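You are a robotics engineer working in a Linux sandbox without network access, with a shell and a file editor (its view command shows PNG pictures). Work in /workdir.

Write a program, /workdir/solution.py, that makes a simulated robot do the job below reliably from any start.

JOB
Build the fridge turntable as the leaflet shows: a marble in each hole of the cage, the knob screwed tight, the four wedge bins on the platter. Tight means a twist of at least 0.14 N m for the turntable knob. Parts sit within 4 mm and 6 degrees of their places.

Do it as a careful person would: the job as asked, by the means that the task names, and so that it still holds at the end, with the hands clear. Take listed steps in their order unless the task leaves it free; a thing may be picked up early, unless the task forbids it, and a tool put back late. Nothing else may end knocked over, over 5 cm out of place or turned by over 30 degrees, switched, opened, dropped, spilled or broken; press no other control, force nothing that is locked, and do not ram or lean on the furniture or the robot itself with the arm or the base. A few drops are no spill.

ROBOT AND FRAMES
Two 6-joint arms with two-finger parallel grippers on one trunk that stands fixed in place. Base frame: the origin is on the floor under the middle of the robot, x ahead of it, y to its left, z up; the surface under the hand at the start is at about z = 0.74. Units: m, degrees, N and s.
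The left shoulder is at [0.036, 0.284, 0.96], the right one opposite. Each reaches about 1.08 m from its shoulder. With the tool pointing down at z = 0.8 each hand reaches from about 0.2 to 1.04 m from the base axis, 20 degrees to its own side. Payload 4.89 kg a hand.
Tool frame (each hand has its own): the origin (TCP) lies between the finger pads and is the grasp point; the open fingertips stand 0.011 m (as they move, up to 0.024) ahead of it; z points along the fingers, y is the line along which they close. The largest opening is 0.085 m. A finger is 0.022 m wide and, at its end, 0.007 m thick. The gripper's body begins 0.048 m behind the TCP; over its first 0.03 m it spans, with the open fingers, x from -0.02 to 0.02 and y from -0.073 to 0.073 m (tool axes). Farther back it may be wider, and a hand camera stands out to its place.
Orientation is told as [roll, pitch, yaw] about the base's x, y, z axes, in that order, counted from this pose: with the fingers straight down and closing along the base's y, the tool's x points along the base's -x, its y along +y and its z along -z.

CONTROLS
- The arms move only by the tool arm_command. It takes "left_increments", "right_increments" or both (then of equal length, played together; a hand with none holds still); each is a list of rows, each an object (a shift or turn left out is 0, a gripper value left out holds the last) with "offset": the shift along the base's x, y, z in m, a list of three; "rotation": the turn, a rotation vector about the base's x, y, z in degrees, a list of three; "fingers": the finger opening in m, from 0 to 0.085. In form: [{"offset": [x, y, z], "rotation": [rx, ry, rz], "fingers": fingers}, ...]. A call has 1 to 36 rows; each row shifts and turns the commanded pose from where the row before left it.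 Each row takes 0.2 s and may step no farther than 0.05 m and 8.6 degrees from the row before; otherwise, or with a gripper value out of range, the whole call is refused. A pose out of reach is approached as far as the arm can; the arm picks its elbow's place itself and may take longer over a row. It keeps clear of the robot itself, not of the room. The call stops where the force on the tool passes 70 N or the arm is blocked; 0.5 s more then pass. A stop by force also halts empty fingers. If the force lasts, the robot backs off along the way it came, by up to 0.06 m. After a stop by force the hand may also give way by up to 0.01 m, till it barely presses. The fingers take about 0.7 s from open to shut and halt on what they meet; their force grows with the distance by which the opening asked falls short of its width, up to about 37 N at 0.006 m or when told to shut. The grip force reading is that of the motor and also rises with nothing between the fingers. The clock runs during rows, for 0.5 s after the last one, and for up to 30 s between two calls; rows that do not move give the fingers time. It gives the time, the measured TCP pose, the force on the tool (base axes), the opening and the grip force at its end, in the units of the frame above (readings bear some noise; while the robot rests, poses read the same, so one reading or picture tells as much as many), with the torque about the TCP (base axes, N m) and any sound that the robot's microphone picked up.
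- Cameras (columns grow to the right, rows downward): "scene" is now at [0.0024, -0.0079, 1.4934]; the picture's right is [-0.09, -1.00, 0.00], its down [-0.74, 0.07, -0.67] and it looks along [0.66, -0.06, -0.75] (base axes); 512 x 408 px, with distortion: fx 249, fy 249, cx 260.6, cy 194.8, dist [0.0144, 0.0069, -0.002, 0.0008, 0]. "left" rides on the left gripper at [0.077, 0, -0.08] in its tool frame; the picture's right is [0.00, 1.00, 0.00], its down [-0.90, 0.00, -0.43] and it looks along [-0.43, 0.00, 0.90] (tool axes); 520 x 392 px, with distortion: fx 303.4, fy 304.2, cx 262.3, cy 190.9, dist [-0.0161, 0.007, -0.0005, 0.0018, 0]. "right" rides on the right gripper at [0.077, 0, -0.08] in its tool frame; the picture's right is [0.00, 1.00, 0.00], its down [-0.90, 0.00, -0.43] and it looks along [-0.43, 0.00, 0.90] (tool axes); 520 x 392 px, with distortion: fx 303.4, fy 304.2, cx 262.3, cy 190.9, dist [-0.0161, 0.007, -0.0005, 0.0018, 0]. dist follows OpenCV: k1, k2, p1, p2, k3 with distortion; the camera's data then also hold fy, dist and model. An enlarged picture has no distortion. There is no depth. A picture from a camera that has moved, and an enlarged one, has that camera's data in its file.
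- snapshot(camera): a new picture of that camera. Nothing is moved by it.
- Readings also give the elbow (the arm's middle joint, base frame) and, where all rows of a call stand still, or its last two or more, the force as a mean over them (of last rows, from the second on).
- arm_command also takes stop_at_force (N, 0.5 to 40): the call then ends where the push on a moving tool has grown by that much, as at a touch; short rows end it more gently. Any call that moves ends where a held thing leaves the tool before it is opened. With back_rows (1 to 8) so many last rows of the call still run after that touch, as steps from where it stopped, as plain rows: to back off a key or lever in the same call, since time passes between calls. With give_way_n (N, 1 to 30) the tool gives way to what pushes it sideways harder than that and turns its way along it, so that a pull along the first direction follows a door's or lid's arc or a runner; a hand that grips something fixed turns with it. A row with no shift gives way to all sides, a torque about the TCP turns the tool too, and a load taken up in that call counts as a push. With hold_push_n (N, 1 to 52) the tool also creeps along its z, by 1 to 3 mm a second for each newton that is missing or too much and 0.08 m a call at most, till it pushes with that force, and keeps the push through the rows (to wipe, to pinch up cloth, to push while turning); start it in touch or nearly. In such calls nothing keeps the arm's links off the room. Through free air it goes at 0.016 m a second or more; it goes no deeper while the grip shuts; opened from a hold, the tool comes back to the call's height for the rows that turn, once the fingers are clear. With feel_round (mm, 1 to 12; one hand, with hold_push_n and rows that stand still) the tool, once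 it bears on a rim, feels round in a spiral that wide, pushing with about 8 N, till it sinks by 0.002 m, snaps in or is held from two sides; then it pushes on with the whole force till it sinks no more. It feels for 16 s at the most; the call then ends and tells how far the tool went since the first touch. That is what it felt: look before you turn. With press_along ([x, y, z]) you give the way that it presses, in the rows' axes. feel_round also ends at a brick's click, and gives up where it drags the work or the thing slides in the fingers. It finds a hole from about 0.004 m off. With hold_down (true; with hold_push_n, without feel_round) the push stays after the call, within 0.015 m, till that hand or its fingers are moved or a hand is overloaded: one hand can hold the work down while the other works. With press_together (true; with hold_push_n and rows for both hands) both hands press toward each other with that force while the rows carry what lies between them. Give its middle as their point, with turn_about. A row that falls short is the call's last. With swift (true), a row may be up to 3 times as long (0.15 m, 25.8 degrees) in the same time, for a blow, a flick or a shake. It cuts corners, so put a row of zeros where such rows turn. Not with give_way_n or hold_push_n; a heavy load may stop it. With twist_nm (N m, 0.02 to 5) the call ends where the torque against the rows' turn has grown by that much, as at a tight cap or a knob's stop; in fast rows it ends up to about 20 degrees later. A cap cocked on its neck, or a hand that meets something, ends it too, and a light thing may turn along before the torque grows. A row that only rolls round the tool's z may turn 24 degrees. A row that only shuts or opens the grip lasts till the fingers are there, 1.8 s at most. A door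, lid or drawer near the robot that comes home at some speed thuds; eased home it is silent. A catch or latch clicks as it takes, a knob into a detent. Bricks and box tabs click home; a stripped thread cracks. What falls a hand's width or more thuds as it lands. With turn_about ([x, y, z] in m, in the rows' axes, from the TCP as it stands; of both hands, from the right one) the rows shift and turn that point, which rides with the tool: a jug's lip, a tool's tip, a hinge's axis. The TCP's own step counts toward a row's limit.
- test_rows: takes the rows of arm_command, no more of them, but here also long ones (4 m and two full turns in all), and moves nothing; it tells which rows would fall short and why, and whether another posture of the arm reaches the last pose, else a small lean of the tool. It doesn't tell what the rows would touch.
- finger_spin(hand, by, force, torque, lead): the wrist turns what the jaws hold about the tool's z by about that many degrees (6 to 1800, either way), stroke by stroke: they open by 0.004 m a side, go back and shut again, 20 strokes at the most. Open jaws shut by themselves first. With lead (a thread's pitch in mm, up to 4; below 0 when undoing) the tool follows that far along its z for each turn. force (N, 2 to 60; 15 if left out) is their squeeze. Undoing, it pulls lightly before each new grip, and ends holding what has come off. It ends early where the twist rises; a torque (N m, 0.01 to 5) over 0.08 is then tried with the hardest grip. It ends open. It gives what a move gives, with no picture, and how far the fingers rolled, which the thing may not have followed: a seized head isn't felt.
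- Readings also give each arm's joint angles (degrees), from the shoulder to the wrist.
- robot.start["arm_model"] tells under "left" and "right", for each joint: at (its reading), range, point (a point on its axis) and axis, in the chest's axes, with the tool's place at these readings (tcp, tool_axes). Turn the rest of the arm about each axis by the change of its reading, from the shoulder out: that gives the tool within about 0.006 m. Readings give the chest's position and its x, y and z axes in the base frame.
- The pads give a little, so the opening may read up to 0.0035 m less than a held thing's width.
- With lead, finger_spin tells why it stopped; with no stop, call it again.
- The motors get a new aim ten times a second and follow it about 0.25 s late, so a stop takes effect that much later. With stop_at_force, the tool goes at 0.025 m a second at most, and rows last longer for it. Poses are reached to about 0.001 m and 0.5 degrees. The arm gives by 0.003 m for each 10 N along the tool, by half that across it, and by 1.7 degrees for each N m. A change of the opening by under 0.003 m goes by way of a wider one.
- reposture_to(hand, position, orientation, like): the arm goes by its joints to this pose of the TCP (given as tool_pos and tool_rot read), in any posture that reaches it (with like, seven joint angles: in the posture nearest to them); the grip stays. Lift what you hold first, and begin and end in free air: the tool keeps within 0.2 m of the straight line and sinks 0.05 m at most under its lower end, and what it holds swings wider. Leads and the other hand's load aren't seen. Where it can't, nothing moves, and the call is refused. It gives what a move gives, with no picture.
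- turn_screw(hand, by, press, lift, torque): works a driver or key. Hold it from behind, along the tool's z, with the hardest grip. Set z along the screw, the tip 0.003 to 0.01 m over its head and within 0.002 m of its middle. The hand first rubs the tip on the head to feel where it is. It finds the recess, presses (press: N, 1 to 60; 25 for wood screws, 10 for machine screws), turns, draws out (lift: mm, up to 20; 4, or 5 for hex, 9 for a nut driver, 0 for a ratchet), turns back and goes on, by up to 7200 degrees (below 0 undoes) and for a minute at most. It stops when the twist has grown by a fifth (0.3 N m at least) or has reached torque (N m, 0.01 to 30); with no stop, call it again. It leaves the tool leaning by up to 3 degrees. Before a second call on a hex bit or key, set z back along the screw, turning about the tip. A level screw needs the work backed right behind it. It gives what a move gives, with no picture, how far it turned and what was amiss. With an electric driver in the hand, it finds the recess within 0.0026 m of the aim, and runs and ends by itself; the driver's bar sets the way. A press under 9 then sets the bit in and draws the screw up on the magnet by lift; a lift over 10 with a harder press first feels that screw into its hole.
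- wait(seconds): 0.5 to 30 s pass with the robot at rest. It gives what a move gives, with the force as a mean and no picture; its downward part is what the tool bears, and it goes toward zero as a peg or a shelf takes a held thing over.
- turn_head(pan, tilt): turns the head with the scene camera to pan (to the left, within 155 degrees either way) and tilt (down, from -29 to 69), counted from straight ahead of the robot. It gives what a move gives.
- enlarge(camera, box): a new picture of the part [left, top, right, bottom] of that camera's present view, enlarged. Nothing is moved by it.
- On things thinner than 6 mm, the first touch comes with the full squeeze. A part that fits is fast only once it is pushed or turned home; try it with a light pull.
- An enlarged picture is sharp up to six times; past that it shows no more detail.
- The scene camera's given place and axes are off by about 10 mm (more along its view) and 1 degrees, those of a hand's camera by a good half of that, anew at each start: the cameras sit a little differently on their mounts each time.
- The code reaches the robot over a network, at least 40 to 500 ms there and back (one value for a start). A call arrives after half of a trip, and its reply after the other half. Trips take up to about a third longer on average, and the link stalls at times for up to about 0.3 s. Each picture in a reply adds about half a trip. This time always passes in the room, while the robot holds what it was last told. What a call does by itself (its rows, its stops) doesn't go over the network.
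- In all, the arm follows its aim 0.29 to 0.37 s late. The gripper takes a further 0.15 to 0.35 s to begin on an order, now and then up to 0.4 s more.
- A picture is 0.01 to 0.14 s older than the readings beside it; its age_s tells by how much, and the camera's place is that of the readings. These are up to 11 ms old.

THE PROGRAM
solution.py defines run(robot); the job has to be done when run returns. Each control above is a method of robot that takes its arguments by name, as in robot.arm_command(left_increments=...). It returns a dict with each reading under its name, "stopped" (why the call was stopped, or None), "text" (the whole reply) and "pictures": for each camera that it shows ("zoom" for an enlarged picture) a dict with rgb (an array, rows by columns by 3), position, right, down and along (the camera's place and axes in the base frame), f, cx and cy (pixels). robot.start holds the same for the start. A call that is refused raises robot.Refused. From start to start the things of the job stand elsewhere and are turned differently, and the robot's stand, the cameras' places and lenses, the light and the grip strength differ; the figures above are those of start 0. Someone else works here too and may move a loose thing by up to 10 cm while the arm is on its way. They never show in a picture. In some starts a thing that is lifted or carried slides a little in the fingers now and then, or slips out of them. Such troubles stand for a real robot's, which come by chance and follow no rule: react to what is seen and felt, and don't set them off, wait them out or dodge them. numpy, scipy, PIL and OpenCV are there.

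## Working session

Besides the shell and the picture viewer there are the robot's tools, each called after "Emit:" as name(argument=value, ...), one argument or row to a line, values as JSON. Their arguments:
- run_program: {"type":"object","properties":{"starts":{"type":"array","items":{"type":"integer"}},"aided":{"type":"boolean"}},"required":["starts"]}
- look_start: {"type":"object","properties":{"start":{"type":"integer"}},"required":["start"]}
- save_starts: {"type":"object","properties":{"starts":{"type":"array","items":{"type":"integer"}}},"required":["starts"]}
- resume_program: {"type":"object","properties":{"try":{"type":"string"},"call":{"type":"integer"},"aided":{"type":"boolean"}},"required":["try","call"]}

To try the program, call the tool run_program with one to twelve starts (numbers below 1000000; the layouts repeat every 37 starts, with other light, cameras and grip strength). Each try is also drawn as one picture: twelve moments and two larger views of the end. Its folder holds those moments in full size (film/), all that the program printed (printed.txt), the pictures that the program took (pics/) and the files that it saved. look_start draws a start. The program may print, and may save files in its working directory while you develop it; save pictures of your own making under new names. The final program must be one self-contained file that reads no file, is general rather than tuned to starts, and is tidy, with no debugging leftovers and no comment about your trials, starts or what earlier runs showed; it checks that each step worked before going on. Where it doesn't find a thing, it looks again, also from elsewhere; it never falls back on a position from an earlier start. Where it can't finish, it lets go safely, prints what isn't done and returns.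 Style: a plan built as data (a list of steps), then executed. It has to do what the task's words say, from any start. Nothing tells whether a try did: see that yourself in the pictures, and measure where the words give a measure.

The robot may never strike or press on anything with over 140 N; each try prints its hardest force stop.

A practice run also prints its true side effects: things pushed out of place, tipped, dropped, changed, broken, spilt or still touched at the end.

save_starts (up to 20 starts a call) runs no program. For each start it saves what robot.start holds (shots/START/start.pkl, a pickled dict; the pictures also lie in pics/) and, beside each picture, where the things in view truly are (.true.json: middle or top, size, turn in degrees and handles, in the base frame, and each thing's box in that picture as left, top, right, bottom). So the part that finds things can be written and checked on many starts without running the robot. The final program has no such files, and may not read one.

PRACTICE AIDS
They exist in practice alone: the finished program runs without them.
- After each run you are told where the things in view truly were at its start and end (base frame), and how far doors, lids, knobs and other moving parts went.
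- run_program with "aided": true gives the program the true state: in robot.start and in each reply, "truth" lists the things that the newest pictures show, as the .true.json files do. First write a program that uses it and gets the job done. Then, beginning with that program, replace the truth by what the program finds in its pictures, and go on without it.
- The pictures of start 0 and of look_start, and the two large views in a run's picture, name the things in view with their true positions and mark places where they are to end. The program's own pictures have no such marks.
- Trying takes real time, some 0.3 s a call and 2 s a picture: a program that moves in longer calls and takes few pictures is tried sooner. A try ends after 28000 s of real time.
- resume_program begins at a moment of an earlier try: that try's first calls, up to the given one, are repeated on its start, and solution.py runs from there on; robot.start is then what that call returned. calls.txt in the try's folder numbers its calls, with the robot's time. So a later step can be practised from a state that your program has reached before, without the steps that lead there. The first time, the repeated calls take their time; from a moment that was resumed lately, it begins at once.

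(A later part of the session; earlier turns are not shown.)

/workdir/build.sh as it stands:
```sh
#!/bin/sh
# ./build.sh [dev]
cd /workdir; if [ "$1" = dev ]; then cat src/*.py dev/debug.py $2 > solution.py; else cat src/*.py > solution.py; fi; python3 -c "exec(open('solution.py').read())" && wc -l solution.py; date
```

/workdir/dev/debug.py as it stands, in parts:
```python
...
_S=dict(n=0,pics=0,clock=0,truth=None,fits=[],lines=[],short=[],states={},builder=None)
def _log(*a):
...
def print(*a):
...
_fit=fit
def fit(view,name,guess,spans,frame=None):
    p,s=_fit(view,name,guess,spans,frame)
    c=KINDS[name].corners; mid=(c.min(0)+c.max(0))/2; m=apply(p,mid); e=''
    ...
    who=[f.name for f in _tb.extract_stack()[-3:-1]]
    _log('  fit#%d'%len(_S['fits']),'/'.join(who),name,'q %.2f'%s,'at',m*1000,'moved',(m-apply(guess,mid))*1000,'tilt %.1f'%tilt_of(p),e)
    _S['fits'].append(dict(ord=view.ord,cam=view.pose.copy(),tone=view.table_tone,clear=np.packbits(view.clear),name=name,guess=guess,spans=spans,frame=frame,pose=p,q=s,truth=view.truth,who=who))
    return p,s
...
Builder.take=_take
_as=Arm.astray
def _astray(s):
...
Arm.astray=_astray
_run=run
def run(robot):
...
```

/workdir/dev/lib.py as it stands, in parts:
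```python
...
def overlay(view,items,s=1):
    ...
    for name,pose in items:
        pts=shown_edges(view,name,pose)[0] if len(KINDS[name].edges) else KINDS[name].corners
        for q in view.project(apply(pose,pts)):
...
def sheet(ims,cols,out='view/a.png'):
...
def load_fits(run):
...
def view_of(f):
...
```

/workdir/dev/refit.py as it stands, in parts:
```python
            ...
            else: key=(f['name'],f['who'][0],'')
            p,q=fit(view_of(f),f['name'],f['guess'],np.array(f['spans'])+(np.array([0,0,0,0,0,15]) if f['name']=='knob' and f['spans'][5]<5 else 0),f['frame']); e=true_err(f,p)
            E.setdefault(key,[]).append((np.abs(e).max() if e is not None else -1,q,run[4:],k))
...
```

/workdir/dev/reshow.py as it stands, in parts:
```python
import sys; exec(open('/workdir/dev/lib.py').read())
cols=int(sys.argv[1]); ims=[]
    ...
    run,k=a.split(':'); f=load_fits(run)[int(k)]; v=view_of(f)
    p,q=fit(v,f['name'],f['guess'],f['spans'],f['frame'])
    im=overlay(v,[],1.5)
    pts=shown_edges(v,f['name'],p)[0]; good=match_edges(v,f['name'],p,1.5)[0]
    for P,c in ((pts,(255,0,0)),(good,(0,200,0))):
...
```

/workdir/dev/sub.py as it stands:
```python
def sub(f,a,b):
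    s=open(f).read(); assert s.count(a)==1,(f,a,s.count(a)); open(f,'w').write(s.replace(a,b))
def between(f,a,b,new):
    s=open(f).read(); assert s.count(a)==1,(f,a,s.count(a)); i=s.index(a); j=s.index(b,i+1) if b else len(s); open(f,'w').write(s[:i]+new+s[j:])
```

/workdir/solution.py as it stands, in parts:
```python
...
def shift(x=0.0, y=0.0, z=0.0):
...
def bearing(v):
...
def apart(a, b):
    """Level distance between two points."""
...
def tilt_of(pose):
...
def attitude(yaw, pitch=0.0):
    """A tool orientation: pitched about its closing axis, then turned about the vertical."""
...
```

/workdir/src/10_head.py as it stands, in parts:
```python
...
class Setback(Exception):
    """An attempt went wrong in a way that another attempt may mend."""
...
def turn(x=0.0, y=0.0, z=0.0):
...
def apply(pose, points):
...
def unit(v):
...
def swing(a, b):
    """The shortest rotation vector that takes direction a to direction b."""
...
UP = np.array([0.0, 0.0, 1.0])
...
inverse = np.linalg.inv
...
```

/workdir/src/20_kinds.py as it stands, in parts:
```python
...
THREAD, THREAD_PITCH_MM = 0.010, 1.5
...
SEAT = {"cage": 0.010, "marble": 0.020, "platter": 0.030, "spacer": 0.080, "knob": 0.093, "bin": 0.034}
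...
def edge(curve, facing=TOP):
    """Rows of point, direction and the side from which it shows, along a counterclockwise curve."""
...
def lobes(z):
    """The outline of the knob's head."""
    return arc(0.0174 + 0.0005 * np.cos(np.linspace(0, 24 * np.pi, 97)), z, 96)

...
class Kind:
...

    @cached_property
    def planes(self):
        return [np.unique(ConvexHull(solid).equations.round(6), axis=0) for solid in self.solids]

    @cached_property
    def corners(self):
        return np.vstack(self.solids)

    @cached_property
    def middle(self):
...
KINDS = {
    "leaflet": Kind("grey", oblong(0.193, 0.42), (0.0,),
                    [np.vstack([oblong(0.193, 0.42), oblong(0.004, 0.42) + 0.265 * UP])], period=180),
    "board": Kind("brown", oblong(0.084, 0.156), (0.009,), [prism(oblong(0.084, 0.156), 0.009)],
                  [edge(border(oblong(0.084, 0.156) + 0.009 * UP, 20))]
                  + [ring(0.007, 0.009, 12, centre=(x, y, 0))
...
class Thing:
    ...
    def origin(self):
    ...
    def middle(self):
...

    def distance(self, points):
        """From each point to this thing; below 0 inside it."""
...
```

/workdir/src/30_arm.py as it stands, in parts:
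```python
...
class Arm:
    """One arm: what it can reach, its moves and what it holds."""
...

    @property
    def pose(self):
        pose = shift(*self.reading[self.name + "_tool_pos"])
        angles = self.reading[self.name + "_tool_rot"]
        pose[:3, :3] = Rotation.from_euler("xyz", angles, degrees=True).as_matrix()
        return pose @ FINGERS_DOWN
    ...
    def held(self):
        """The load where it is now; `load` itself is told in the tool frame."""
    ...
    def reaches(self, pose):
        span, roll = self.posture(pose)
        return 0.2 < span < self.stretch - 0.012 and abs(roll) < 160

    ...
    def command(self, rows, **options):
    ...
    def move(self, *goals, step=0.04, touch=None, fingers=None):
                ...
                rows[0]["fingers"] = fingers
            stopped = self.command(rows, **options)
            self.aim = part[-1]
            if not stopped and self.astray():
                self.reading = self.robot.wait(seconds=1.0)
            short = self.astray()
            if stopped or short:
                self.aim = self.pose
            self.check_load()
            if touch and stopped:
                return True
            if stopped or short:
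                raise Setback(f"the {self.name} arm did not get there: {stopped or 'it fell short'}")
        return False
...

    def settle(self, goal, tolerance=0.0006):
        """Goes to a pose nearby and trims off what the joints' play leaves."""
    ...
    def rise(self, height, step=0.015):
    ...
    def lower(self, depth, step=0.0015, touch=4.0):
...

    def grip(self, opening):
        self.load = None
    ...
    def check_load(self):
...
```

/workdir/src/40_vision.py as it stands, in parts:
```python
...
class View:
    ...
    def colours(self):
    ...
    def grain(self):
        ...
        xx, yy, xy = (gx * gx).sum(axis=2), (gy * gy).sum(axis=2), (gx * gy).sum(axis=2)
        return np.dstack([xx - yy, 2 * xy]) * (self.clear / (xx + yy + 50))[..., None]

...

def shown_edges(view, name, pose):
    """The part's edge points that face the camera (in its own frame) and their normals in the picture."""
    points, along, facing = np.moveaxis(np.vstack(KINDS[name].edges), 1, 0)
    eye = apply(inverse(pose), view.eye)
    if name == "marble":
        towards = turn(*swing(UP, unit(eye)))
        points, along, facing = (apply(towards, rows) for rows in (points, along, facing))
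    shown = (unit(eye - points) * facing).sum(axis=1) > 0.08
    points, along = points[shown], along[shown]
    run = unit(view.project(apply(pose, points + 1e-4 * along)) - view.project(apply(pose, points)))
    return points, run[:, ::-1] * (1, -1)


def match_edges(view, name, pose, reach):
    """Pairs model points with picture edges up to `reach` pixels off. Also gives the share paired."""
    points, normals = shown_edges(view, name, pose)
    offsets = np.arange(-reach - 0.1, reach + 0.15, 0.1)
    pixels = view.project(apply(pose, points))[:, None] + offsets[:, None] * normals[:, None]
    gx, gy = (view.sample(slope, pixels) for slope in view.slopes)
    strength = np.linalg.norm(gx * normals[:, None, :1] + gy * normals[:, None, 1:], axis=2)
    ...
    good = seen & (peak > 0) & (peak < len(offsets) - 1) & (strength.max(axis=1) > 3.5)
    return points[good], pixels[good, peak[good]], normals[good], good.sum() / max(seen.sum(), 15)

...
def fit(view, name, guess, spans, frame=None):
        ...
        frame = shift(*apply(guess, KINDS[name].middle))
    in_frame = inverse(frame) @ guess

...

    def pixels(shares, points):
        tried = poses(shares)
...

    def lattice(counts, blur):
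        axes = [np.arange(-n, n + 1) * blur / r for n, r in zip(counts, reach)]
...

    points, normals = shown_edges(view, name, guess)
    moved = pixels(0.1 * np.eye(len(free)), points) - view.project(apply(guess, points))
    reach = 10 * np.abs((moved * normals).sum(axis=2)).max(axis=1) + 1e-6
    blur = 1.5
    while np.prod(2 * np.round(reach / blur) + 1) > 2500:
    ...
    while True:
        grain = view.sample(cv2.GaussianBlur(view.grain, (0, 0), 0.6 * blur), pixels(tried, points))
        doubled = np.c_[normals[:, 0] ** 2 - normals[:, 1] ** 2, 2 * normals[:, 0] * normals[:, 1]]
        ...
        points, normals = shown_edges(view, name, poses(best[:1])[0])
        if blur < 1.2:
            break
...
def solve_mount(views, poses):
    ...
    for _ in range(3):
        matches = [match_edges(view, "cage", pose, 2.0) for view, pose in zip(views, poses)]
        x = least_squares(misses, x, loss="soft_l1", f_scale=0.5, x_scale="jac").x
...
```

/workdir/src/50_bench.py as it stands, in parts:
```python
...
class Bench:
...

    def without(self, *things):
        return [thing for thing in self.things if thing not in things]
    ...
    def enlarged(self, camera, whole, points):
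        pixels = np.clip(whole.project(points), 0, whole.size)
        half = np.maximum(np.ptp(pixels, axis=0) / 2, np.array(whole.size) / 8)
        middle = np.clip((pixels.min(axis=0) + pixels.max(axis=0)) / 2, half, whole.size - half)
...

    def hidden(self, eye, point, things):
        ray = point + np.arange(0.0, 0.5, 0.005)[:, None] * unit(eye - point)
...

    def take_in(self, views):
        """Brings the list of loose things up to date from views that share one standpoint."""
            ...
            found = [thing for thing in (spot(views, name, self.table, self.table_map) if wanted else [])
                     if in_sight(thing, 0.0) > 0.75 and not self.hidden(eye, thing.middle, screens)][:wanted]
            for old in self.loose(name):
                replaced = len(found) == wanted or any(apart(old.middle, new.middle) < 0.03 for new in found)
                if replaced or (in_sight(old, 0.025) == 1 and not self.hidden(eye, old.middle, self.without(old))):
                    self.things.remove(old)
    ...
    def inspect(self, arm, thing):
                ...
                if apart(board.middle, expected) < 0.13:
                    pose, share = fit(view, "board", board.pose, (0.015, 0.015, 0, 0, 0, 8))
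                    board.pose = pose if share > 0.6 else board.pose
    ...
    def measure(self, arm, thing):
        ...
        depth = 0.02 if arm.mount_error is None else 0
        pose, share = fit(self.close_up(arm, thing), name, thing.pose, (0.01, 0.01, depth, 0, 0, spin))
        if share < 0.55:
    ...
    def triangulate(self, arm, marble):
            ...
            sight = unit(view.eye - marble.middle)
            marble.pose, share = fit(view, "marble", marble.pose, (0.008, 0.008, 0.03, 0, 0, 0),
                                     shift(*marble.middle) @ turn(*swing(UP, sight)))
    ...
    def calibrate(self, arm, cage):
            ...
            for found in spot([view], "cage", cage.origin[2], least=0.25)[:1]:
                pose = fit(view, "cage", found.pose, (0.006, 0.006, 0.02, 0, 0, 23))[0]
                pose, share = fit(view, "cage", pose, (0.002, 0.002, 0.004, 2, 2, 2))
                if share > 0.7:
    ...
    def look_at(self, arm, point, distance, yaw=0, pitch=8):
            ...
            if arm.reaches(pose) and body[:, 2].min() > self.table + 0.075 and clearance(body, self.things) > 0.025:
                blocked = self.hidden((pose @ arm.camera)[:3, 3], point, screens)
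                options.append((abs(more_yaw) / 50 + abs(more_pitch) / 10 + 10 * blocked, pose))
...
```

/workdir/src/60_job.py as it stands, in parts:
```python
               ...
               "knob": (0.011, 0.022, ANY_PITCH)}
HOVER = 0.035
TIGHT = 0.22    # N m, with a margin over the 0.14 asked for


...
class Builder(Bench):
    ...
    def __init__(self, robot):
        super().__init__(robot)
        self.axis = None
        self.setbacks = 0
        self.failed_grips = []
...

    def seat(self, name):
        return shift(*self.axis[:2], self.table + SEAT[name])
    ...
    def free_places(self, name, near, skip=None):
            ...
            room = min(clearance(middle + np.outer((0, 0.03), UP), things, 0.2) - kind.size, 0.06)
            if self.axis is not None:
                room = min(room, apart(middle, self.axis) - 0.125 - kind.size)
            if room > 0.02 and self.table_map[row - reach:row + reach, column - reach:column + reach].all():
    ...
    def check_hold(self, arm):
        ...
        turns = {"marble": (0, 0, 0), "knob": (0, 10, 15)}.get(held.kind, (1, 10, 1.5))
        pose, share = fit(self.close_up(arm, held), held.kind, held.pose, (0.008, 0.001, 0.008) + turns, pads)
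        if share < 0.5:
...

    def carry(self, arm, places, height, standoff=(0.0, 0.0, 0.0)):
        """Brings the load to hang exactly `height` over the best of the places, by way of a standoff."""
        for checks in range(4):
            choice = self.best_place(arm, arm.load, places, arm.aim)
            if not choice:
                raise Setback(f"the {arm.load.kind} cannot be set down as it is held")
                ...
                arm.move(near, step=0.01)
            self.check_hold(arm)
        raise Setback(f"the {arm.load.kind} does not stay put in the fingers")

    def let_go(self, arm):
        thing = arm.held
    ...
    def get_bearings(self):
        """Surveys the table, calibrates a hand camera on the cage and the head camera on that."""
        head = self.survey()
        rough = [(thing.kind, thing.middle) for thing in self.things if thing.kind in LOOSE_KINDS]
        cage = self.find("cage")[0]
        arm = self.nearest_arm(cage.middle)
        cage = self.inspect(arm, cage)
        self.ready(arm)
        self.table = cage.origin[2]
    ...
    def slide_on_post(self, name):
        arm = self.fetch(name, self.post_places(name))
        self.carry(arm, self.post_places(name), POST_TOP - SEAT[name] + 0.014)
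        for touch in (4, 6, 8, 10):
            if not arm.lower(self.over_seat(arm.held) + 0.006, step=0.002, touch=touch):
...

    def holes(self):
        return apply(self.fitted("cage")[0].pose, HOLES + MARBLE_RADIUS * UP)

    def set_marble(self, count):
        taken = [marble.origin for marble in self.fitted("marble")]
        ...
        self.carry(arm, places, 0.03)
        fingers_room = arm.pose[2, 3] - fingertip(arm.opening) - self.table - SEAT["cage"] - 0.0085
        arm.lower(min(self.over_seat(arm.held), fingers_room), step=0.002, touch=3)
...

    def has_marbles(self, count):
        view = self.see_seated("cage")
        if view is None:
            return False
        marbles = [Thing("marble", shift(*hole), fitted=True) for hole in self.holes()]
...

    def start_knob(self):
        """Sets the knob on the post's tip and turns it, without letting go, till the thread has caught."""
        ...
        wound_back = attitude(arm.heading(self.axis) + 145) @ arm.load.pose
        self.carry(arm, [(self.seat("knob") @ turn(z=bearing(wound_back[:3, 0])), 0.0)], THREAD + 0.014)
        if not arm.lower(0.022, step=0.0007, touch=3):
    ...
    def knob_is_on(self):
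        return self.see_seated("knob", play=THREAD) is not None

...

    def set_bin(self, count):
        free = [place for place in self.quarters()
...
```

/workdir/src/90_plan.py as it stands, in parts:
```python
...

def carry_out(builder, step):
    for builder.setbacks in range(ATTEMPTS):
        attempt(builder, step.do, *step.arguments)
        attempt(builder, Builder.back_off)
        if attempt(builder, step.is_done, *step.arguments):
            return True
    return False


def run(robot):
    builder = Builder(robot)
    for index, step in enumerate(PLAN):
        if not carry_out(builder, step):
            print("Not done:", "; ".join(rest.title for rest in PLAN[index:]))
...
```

```bash
cd /workdir && python3 - <<'EOF'
exec(open('dev/sub.py').read())
f='src/30_arm.py'
between(f,'            stopped = self.command(rows, **options)\n','    def settle(self','''            stopped = self.command(rows, **options)
            error = self.pose - part[-1]
            off = max(np.linalg.norm(error[:3, 3]), 0.12 * np.abs(error[:3, :3]).max())
            self.aim = self.pose if stopped or off > 0.0016 else part[-1]
            self.check_load()
            if touch and stopped:
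                return True
            if stopped or off > 0.01:
                raise Setback(f"the {self.name} arm did not get there: {stopped or 'it fell short'}")
        return False

''')
sub(f,"self.stretch - 0.012","self.stretch - 0.015")
f='src/40_vision.py'
between(f,'def shown_edges(','def match_edges(','''def shown_edges(view, name, pose):
    """The part's edge points that face the camera, each with a second point a little along the edge."""
    points, along, facing = np.moveaxis(np.vstack(KINDS[name].edges), 1, 0)
    eye = apply(inverse(pose), view.eye)
    if name == "marble":
        towards = turn(*swing(UP, unit(eye)))
        points, along, facing = (apply(towards, rows) for rows in (points, along, facing))
    shown = (unit(eye - points) * facing).sum(axis=1) > 0.08
    return points[shown], points[shown] + 1e-4 * along[shown]


def drawn_edges(view, poses, edges):
    """The edge points' pixels and normals in the picture, for one pose or an array of them."""
    here, there = (view.project(points @ np.swapaxes(poses[..., :3, :3], -1, -2) + poses[..., None, :3, 3])
                   for points in edges)
    return here, unit(there - here)[..., ::-1] * (1, -1)


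''')
sub(f,'''    points, normals = shown_edges(view, name, pose)
    offsets = np.arange(-reach - 0.1, reach + 0.15, 0.1)
    pixels = view.project(apply(pose, points))[:, None] + offsets[:, None] * normals[:, None]
''','''    edges = shown_edges(view, name, pose)
    pixels, normals = drawn_edges(view, pose, edges)
    offsets = np.arange(-reach - 0.1, reach + 0.15, 0.1)
    pixels = pixels[:, None] + offsets[:, None] * normals[:, None]
''')
sub(f,'return points[good], pixels','return edges[0][good], pixels')
between(f,'    def pixels(shares, points):','    def lattice(','')
between(f,'    points, normals = shown_edges(view, name, guess)\n','    blur = 1.5','''    edges = shown_edges(view, name, guess)
    pixels, normals = drawn_edges(view, guess, edges)
    moved = drawn_edges(view, poses(0.1 * np.eye(len(free))), edges)[0] - pixels
    reach = 10 * np.abs((moved * normals).sum(axis=2)).max(axis=1) + 1e-6
''')
between(f,'        grain = view.sample(cv2','        if blur < 1.2','''        pixels, normals = drawn_edges(view, poses(tried), edges)
        grain = view.sample(cv2.GaussianBlur(view.grain * view.clear[..., None], (0, 0), 0.6 * blur), pixels)
        nx, ny = np.moveaxis(normals, 2, 0)
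        scores = (grain[..., 0] * (nx * nx - ny * ny) + grain[..., 1] * 2 * nx * ny).sum(axis=1)
        best = tried[np.argsort(-scores)[:8]]
        edges = shown_edges(view, name, poses(best[:1])[0])
''')
sub(f,'return np.dstack([xx - yy, 2 * xy]) * (self.clear / (xx + yy + 50))[..., None]','return np.dstack([xx - yy, 2 * xy]) / (xx + yy + 50)[..., None]')
f='dev/debug.py'
between(f,'_as=Arm.astray','_run=run','')
EOF
sed -i "s/if f\['name'\]=='knob' and f\['spans'\]\[5\]<5/if 0/" dev/refit.py; python3 dev/refit.py 010_start0 011_start{2,3,4,5}
```

```text
('base', 'inspect', '') 5 q 1.00..1.00..1.00 ('start0', 16) err med 0.6 max 0.8 ('start4', 16)
('bin', 'attempt', '') 35 q 0.59..0.86..0.97 ('start2', 149) err med 1.5 max 5.6 ('start3', 130)
('bin', 'attempt', 'absent') 41 q 0.18..0.34..0.62 ('start4', 122) err med 139.2 max 293.6 ('start4', 150)
('bin', 'carry', '') 17 q 0.76..0.93..0.99 ('start3', 137) err med 0.9 max 1.8 ('start2', 126)
('bin', 'inspect', '') 18 q 0.87..0.97..1.00 ('start0', 141) err med 0.5 max 1.1 ('start4', 154)
('bin', 'take', '') 18 q 0.75..0.88..0.95 ('start0', 151) err med 0.6 max 1.0 ('start3', 127)
('board', 'fetch', '') 16 q 0.94..0.99..1.00 ('start5', 39) err med -1.0 max 0.9 ('start4', 103)
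('cage', 'carry', '') 6 q 0.91..0.93..0.96 ('start2', 21) err med 0.7 max 0.8 ('start5', 21)
('cage', 'has_marbles', '') 82 q 0.86..0.93..0.98 ('start0', 73) err med 0.3 max 1.0 ('start4', 80)
('cage', 'inspect', '') 10 q 1.00..1.00..1.00 ('start0', 2) err med 0.8 max 12.3 ('start4', 2)
('cage', 'is_seated', '') 10 q 0.98..0.99..0.99 ('start0', 22) err med 0.3 max 0.7 ('start3', 22)
('cage', 'take', '') 5 q 0.98..1.00..1.00 ('start5', 20) err med 0.3 max 0.5 ('start5', 20)
('knob', 'carry', '') 4 q 0.90..0.93..0.96 ('start4', 112) err med 0.7 max 1.7 ('start4', 112)
('knob', 'inspect', '') 4 q 0.57..0.67..0.69 ('start3', 109) err med 0.5 max 0.7 ('start4', 110)
('knob', 'is_seated', '') 8 q 0.86..0.90..0.93 ('start3', 114) err med 1.0 max 1.9 ('start2', 121)
('knob', 'knob_is_on', '') 8 q 0.71..0.85..1.00 ('start2', 119) err med 2.2 max 3.8 ('start3', 113)
('knob', 'take', '') 4 q 0.89..0.91..0.97 ('start0', 108) err med 0.9 max 1.4 ('start2', 117)
('marble', 'carry', '') 43 q 0.74..0.85..1.00 ('start2', 94) err med 1.1 max 3.3 ('start0', 72)
('marble', 'inspect', '') 80 q 0.77..0.87..0.98 ('start0', 25) err med 2.6 max 8.2 ('start2', 56)
('marble', 'take', '') 40 q 0.67..0.84..0.98 ('start4', 34) err med 0.6 max 1.6 ('start2', 65)
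('platter', 'attempt', '') 19 q 0.55..0.80..0.92 ('start2', 154) err med 0.6 max 1.5 ('start4', 157)
('platter', 'carry', '') 4 q 0.76..0.82..0.84 ('start4', 99) err med 0.7 max 0.9 ('start4', 99)
('platter', 'inspect', '') 9 q 0.86..0.88..0.88 ('start2', 98) err med 0.3 max 1.1 ('start0', 95)
('platter', 'is_seated', '') 8 q 0.61..0.90..0.91 ('start4', 101) err med 0.8 max 1.1 ('start3', 99)
('platter', 'is_seated', 'absent') 10 q 0.14..0.18..0.23 ('start5', 116) err med 308.1 max 310.9 ('start5', 112)
('platter', 'take', '') 9 q 0.75..0.82..0.90 ('start5', 100) err med 0.3 max 0.9 ('start0', 96)
('spacer', 'carry', '') 5 q 0.98..1.00..1.00 ('start4', 106) err med 0.7 max 1.2 ('start2', 106)
('spacer', 'inspect', '') 5 q 0.91..1.00..1.00 ('start2', 110) err med 0.5 max 0.9 ('start2', 110)
('spacer', 'is_seated', '') 8 q 0.90..0.94..1.00 ('start3', 105) err med 0.6 max 1.0 ('start2', 114)
('spacer', 'is_seated', 'absent') 2 q 0.23..0.34..0.45 ('start2', 107) err med 190.1 max 190.2 ('start2', 107)
('spacer', 'take', '') 5 q 1.00..1.00..1.00 ('start0', 102) err med 0.5 max 0.7 ('start2', 111)
```

```bash
cd /workdir && python3 - <<'EOF'
exec(open('dev/sub.py').read())
f='src/20_kinds.py'
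sub(f,'''    @cached_property
    def corners(self):
        return np.vstack(self.solids)
''','''    @cached_property
    def corners(self):
        return np.vstack(self.solids)

    @cached_property
    def edge_rows(self):
        return np.vstack(self.edges)
''')
sub(f,'''    def distance(self, points):''','''    def edges_seen(self, eye, screens):
        """Its edge rows that the other things leave in sight."""
        rows = KINDS[self.kind].edge_rows
        return rows[~hidden(eye, apply(self.pose, rows[:, 0]), [other for other in screens if other is not self])]

    def distance(self, points):''')
open(f,'a').write('''def hidden(eye, points, things):
    """For each point, whether one of the things stands between it and the eye."""
    rays = points[:, None] + np.geomspace(0.003, 0.4, 50)[:, None] * unit(eye - points)[:, None]
    return np.any([np.zeros(len(points))] + [thing.distance(rays).min(axis=1) < 0 for thing in things], axis=0)


''')
f='src/40_vision.py'
between(f,'def shown_edges(','    shown = ','''def shown_edges(view, rows, pose):
    """The edge points that face the camera, each with a second point a little along the edge."""
    points, along, facing = np.moveaxis(rows, 1, 0)
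    eye = apply(inverse(pose), view.eye)
    if rows is KINDS["marble"].edge_rows:
        points, along, facing = np.moveaxis(apply(turn(*swing(UP, unit(eye))), rows), 1, 0)
''')
s=open(f).read()
s=s.replace('def match_edges(view, name,','def match_edges(view, rows,').replace('shown_edges(view, name,','shown_edges(view, rows,').replace('match_edges(view, name,','match_edges(view, rows,').replace('match_edges(view, "cage",','match_edges(view, KINDS["cage"].edge_rows,')
open(f,'w').write(s)
between(f,'def fit(','    in_frame =','''def fit(view, thing, spans, frame=None, rows=None):
    """Fits a thing's edges, or the given edge rows, to a picture. Gives its pose and the share found.

    `spans` tells how far it may lie from its pose so far: three shifts and three turns along the
    axes of `frame` (the base's axes at the thing's middle if left out).
    """
    guess, spans = thing.pose, np.array(spans, float)
    free = np.flatnonzero(spans)
    frame = shift(*thing.middle) if frame is None else frame
    rows = KINDS[thing.kind].edge_rows if rows is None else rows
    if len(shown_edges(view, rows, guess)[0]) < 12:
        return guess, 0.0
''')
f='src/50_bench.py'
between(f,'    def hidden(self','    def take_in','')
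s=open(f).read()
s=s.replace('self.hidden(eye, thing.middle, screens)','hidden(eye, thing.middle[None], screens)[0]').replace('self.hidden(eye, old.middle, self.without(old))','hidden(eye, old.middle[None], self.without(old))[0]').replace('self.hidden((pose @ arm.camera)[:3, 3], point, screens)','hidden((pose @ arm.camera)[:3, 3], point[None], screens)[0]')
open(f,'w').write(s)
sub(f,'fit(view, "board", board.pose,','fit(view, board,')
sub(f,'name, thing.pose, (0.01','thing, (0.01')
sub(f,'fit(view, "marble", marble.pose,','fit(view, marble,')
sub(f,'''                pose = fit(view, "cage", found.pose, (0.006, 0.006, 0.02, 0, 0, 23))[0]
                pose, share = fit(view, "cage", pose, (''','''                found.pose = fit(view, found, (0.006, 0.006, 0.02, 0, 0, 23))[0]
                pose, share = fit(view, found, (''')
sub(f,'''    def without(self''','''    def assembly(self):
        return [thing for thing in self.things if thing.fitted]

    def without(self''')

f='src/60_job.py'
sub(f,'held.kind, held.pose, (0.008','held, (0.008')
sub(f,'''        self.axis = None
''','')
sub(f,'''    def seat(self''','''    @property
    def axis(self):
        return self.fitted("base")[0].origin

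    def seat(self''')
sub(f,'''            if self.axis is not None:
                room = min(room''','''            room = min(room''')
between(f,'    def carry(self','            if not choice','''    def carry(self, arm, places, height, standoff=(0.0, 0.0, 0.0)):
        """Brings the load to hang exactly `height` over the best of places(), by way of a standoff."""
        for checks in range(4):
            choice = self.best_place(arm, arm.load, places(), arm.aim)
''')
sub(f,'''            self.check_hold(arm)
''','''            self.check_hold(arm)
            if arm.load.kind != "platter" and not self.follow_turntable(arm, 0.004, 4):
                raise Setback("the turntable is no longer where it was seen")
''')
sub(f,'''    def carry(self''','''    def follow_turntable(self, arm, reach, spin):
        """Looks for the turntable, as far as it is built, within `reach` of where it was. Tells if it is there."""
        view, base = self.view(arm), self.fitted("base")[0]
        screens = self.assembly() + ([arm.held] if arm.load else [])
        rows = []
        for part in self.assembly():
            if part.kind in ("base", "cage", "platter", "bin"):
                on_base = inverse(base.pose) @ part.pose
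                rows.append(part.edges_seen(view.eye, screens) @ on_base[:3, :3].T + np.outer((1, 0, 0), on_base[:3, 3]))
        pose, share = fit(view, base, (reach, reach, 0, 0, 0, spin), rows=np.vstack(rows))
        if share > 0.45:
            move = pose @ inverse(base.pose)
            for part in self.assembly():
                part.pose = move @ part.pose
        return share > 0.45

    def carry(self''')
sub(f,'''        self.survey()
        self.axis = base.origin

    def has_bearings(self):
        return self.axis is not None
''','''        base.fitted = True
        self.survey()

    def has_bearings(self):
        return bool(self.fitted("base"))
''')
sub(f,'self.carry(arm, self.post_places(name), POST','self.carry(arm, lambda: self.post_places(name), POST')
between(f,'        for touch in (4, 6, 8, 10)','    def holes(self','''        for stops in range(5):
            if not arm.lower(self.over_seat(arm.held) + 0.006, step=0.002, touch=5):
                raise Setback(f"the {name} meets no seat")
            if self.over_seat(arm.held) < 0.003:
                self.let_go(arm)
                return
            if stops:
                arm.feel_round()
        raise Setback(f"the {name} does not go down the post")

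    def overlook(self, height, distance):
        """Brings a hand camera over the turntable: straight above it, or elsewhere after setbacks."""
        arm = next((arm for arm in self.arms if not self.parked(arm)), None) or self.nearest_arm(self.axis)
        yaw, pitch = OVERLOOKS[self.setbacks % len(OVERLOOKS)]
        self.look_at(self.ready(arm), np.r_[self.axis[:2], self.table + height], distance, yaw, pitch)
        return arm

    def sits(self, view, part, spin, play=0.0):
        """Whether the part lies level in its place, at most `play` higher. Makes its pose exact."""
        large = KINDS[part.kind].size > 0.05
        rows = part.edges_seen(view.eye, self.fitted("knob") if part.kind == "bin" else [])
        part.pose = fit(view, part, (0.005, 0.005, play, 0, 0, spin), rows=rows)[0]
        free, share = fit(view, part, (0.003, 0.003, 0.006) + (3 * large,) * 3, rows=rows)
        over = Thing(part.kind, free).middle[2] - KINDS[part.kind].middle[2] - self.table - SEAT[part.kind]
        coloured = part.kind == "platter" or view.colour_share(part) > 0.3
        return share > 0.55 and coloured and -0.006 < over < 0.004 + play and tilt_of(free) < 4

    def is_seated(self, name, play=0.0):
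        """Looks whether a part sits on the post, and notes it. Of the cage, also notes the marbles in it."""
        kind = KINDS[name]
        part = Thing(name, self.seat(name), fitted=True)
        view = self.close_up(self.overlook(SEAT[name], 0.2 + 0.8 * kind.size), part)
        if not self.sits(view, part, kind.period / 2, play):
            return False
        self.things = [thing for thing in self.things if thing.kind != name] + [part]
        if name in ("cage", "platter"):
            self.fitted("base")[0].pose = shift(*part.origin[:2], self.table)
        if name == "cage":
            marbles = [Thing("marble", shift(*hole), fitted=True) for hole in self.holes()]
            self.things = self.without(*self.fitted("marble"))
            self.things += [marble for marble in marbles if view.colour_share(marble) > 0.5]
        return True

''')
between(f,'    def set_marble(self','        fingers_room =','''    def free_holes(self):
        return [(shift(*hole) @ attitude(bearing(self.axis - hole) + off), abs(off) / 40)
                for hole in self.holes() if all(apart(hole, other.origin) > 0.02 for other in self.fitted("marble"))
                for off in (0, -20, 20, -35, 35)]

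    def set_marble(self, count):
        if len(self.fitted("marble")) >= count:
            return
        arm = self.fetch("marble", self.free_holes())
        self.carry(arm, self.free_holes, 0.03)
''')
between(f,'    def has_marbles(self','    def start_knob','''    def has_marbles(self, count):
        return self.is_seated("cage") and len(self.fitted("marble")) >= count

''')
sub(f,'self.carry(arm, [(self.seat("knob")','self.carry(arm, lambda: [(self.seat("knob")')
sub(f,'return self.see_seated("knob", play=THREAD) is not None','return self.is_seated("knob", play=THREAD)')
between(f,'    def set_bin(self',None,'''    def free_quarters(self):
        """The places for a bin; the far ones on the right come first."""
        return [(place.pose, 1.1 + 10 * (place.middle - self.axis) @ (-1, 1, 0)) for place in self.quarters()
                if all(apart(place.middle, other.middle) > 0.04 for other in self.fitted("bin"))]

    def set_bin(self, count):
        if len(self.fitted("bin")) >= count:
            return
        arm = self.fetch("bin", self.free_quarters())
        self.carry(arm, self.free_quarters, 0.024, standoff=(0.012, 0.012, 0.012))
        arm.lower(0.028)
        if self.over_seat(arm.held) > 0.003:
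            raise Setback("the bin does not go down into its quarter")
        self.let_go(arm)

    def has_bins(self, count):
        platter = self.fitted("platter")[0]
        view = self.close_up(self.overlook(0.06, 0.3), platter, 0.03)
        self.things = self.without(*self.fitted("bin"))
        bins = [place for place in self.quarters() if view.colour_share(place) > 0.3]
        self.things += [place for place in bins if self.sits(view, place, 6)]
        pose, share = fit(view, platter, (0.003, 0.003, 0, 0, 0, 6), rows=platter.edges_seen(view.eye, self.assembly()))
        if share > 0.5:
            platter.pose = pose
        return len(self.fitted("bin")) >= count

    def empty_hands(self):
        for arm in self.arms:
            if arm.load:
                self.put_down(arm)

    def find_turntable(self):
        return self.has_bearings() and self.follow_turntable(self.overlook(0.02, 0.42), 0.11, 25)


''')
sub(f,'HOVER = 0.035\n','HOVER = 0.035\nOVERLOOKS = [(0, -16), (60, -8), (-60, -8), (0, 8)]\n')
f='src/30_arm.py'
sub(f,'''    def grip(self''','''    def feel_round(self):
        """Presses down lightly and feels round for the hole."""
        self.command([{}] * 3, hold_push_n=5, feel_round=3, press_along=[0, 0, -1])
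        self.aim = self.pose
        self.check_load()
        self.rise(0.002)

    def grip(self''')
f='src/90_plan.py'
between(f,'def carry_out','def run','''def carry_out(builder, step):
    for builder.setbacks in range(ATTEMPTS):
        attempt(builder, step.do, *step.arguments)
        attempt(builder, Builder.empty_hands)
        if attempt(builder, step.is_done, *step.arguments):
            return True
        if attempt(builder, Builder.find_turntable) and attempt(builder, step.is_done, *step.arguments):
            return True
        attempt(builder, Builder.survey)
    return False


''')
f='dev/debug.py'
sub(f,'''def fit(view,name,guess,spans,frame=None):
    p,s=_fit(view,name,guess,spans,frame)''','''def fit(view,thing,spans,frame=None,rows=None):
    name,guess=thing.kind,thing.pose
    p,s=_fit(view,thing,spans,frame,rows)''')
sub(f,"spans=spans,frame=frame,","spans=spans,frame=frame,rows=None if rows is None else rows.astype('f4'),")
sub(f,"'tilt %.1f'%tilt_of(p),e)","'tilt %.1f yaw %.1f col %.2f'%(tilt_of(p),bearing(p[:3,0]),view.colour_share(Thing(name,p))),e)")
sub(f,"_run=run","""_is=Builder.has_marbles
def _hm(s,c):
    r=_is(s,c); _log('  marbles',len(s.fitted('marble')),_S.get('cs',[])[-8:]); return r
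for _st in PLAN:
    if _st.is_done is _is: _st.is_done=_hm
_cs=View.colour_share
def _csh(s,t):
    r=_cs(s,t); _S.setdefault('cs',[]).append(round(float(r),2)); return r
View.colour_share=_csh
_run=run""")
sub('dev/lib.py',"shown_edges(view,name,pose)","shown_edges(view,KINDS[name].edge_rows,pose)")
open('dev/lib.py','a').write('''def refit(f,v=None): return fit(v or view_of(f),Thing(f['name'],f['guess']),f['spans'],f['frame'],f.get('rows'))
''')
sub('dev/reshow.py',"p,q=fit(v,f['name'],f['guess'],f['spans'],f['frame'])","p,q=refit(f,v); rows=KINDS[f['name']].edge_rows if f.get('rows') is None else f['rows']")
sub('dev/reshow.py',"pts=shown_edges(v,f['name'],p)[0]; good=match_edges(v,f['name'],p,1.5)[0]","pts=shown_edges(v,rows,p)[0]; good=match_edges(v,rows,p,1.5)[0]")
between('dev/refit.py',"p,q=fit(","; e=true_err","p,q=refit(f)")
EOF
./build.sh dev; grep -n "see_seated\|watcher\|self.hidden\|back_off\|self.axis = " solution.py; python3 dev/reshow.py 2 011_start3:109 011_start3:113
```

```text
1556 solution.py
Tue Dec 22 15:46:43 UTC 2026
011_start3:109 0.5698924731182796 [-0.51  0.7  -0.12]
011_start3:113 0.9583333333333334 [-0.7   0.34  3.85]
```

View /workdir/view/a.png

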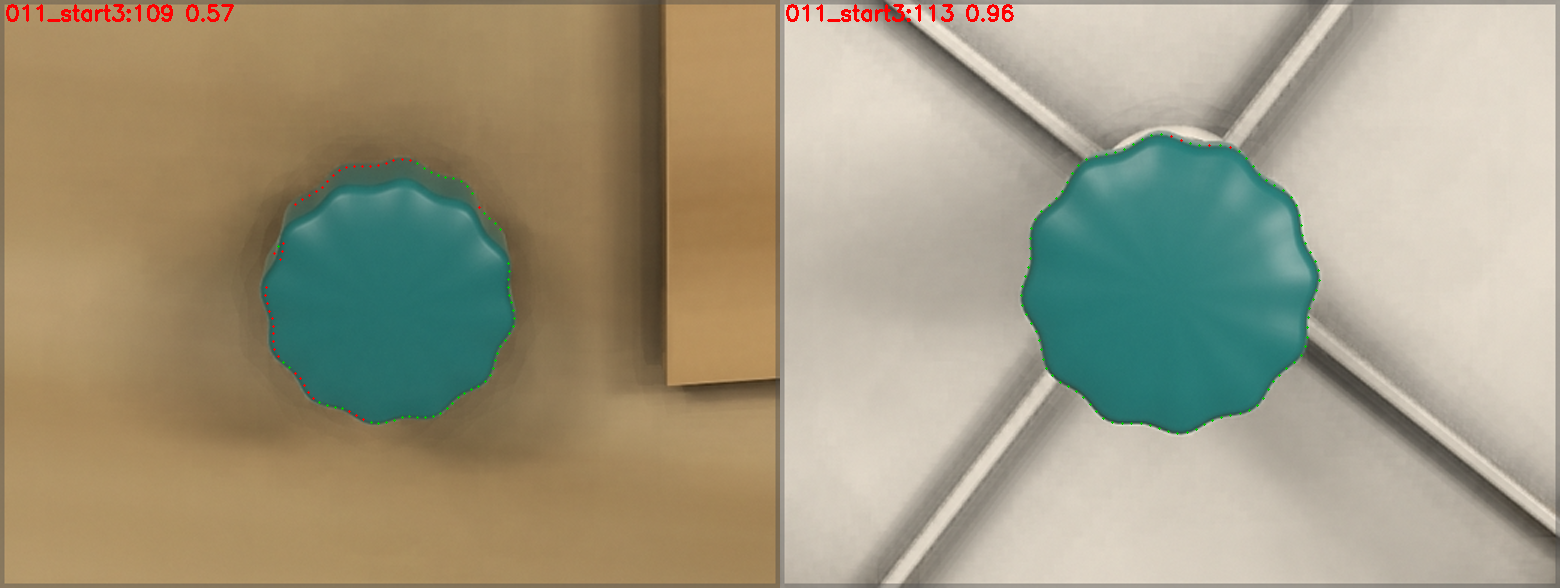

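```bash
cd /workdir && sed -i 's/arc(0.0174 + 0.0005/arc(0.01755 + 0.0005/' src/20_kinds.py && sed -i 's|np.array(whole.size) / 8|np.array(whole.size) / 6|' src/50_bench.py && python3 dev/refit.py 010_start0 011_start{2,3,4} | grep knob; ./build.sh dev
cat > dev/t5.py <<'EOF'
# offline smoke test of the new checks on saved pictures
exec(open('/workdir/dev/lib.py').read())
F=load_fits('011_start2')
class A: load=None
b=Builder.__new__(Builder); b.table=0.74; b.setbacks=0
P=F[145]['pose']
b.things=[Thing('base',shift(*P[:2,3],0.74),True),Thing('cage',shift(*P[:2,3],0.75),True),Thing('platter',P,True),Thing('spacer',shift(*P[:2,3],0.82),True),Thing('knob',shift(*P[:2,3],0.833),True)]
b.overlook=lambda *a:A
b.close_up=lambda *a:view_of(F[145])
t=time.time(); print(b.has_bins(3),len(b.fitted('bin')),time.time()-t,len(b.free_quarters()))
b.view=lambda *a:view_of(F[153]); A.load=1; A.held=Thing('bin',F[153]['pose'])
t=time.time(); print(b.axis*1000,b.follow_turntable(A,0.004,4),b.axis*1000,time.time()-t)
A.load=None; b.view=lambda *a:view_of(F[145])
for p in b.things: p.pose=shift(0.06,-0.05)@p.pose
t=time.time(); print(b.find_turntable(),b.axis*1000,time.time()-t)
for name,k,play in (('knob',119,0.01),('knob',121,0),('spacer',114,0),('spacer',107,0),('platter',101,0),('cage',95,0)):
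    b.close_up=lambda *a:view_of(F[k]); print(name,F[k]['name'],b.is_seated(name,play),len(b.fitted('marble')))
EOF
python3 dev/t5.py
```

```text
('knob', 'carry', '') 4 q 0.90..0.93..0.94 ('start4', 112) err med 1.0 max 1.4 ('start4', 112)
('knob', 'inspect', '') 4 q 0.69..0.82..0.98 ('start2', 116) err med 0.5 max 0.6 ('start3', 109)
('knob', 'is_seated', '') 8 q 0.77..0.90..0.92 ('start4', 115) err med 1.1 max 1.8 ('start2', 121)
('knob', 'knob_is_on', '') 8 q 0.49..0.80..1.00 ('start4', 113) err med 2.1 max 2.3 ('start4', 113)
('knob', 'take', '') 4 q 0.93..0.96..0.98 ('start2', 117) err med 1.0 max 1.5 ('start2', 117)
1556 solution.py
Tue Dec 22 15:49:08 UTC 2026
False 1 2.0638296604156494 3
[735.79 -98.64 740.  ] True [736.58 -99.03 740.  ] 0.20553112030029297
True [735.8  -98.64 740.  ] 0.4282689094543457
knob knob True 0
knob knob True 0
spacer spacer True 0
spacer spacer False 0
platter platter True 0
cage cage True 8
```

```bash
cd /workdir && cat > dev/t6.py <<'EOF'
s=open('/workdir/dev/t5.py').read(); exec(s[:s.index('t=time.time()')])
_f=fit
def fit(v,t,*a,**k):
    p,q=_f(v,t,*a,**k); print(t.kind,round(q,2),(Thing(t.kind,p).middle-t.middle)*1000,round(tilt_of(p),1),v.colour_share(t)); return p,q
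v=view_of(F[145]); print([v.colour_share(q) for q in b.quarters()])
b.has_bins(3)
sheet([overlay(v,[]),np.dstack([v.colours['green']*255]*3).astype(np.uint8)],2)
T=v.tone-v.table_tone
for u in ((170,220),(380,260),(260,350),(370,200),(170,125)): print(T[u[1],u[0]])
EOF
python3 dev/t6.py
```

```text
[np.float32(1.0), np.float32(0.052380953), np.float32(1.0), np.float32(0.70383185)]
bin 0.07 [2.06 2.88 0.  ] 0.0 1.0
bin 0.07 [-0. -0. -0.] 0.0 1.0
bin 0.45 [-3.7  -1.43  0.  ] 0.0 1.0
bin 0.58 [0.4  0.14 0.72] 2.2 0.95714283
bin 0.0 [0. 0. 0.] 0.0 0.70383185
bin 0.0 [0. 0. 0.] 0.0 0.70383185
platter 0.78 [0.01 0.02 0.  ] 0.0 0.30125326
[-0.48  0.09 -0.52]
[-0.47  0.1  -0.35]
[-0.47  0.1  -0.26]
[-0.38  0.12 -0.19]
[-0.3   0.09 -0.06]
```

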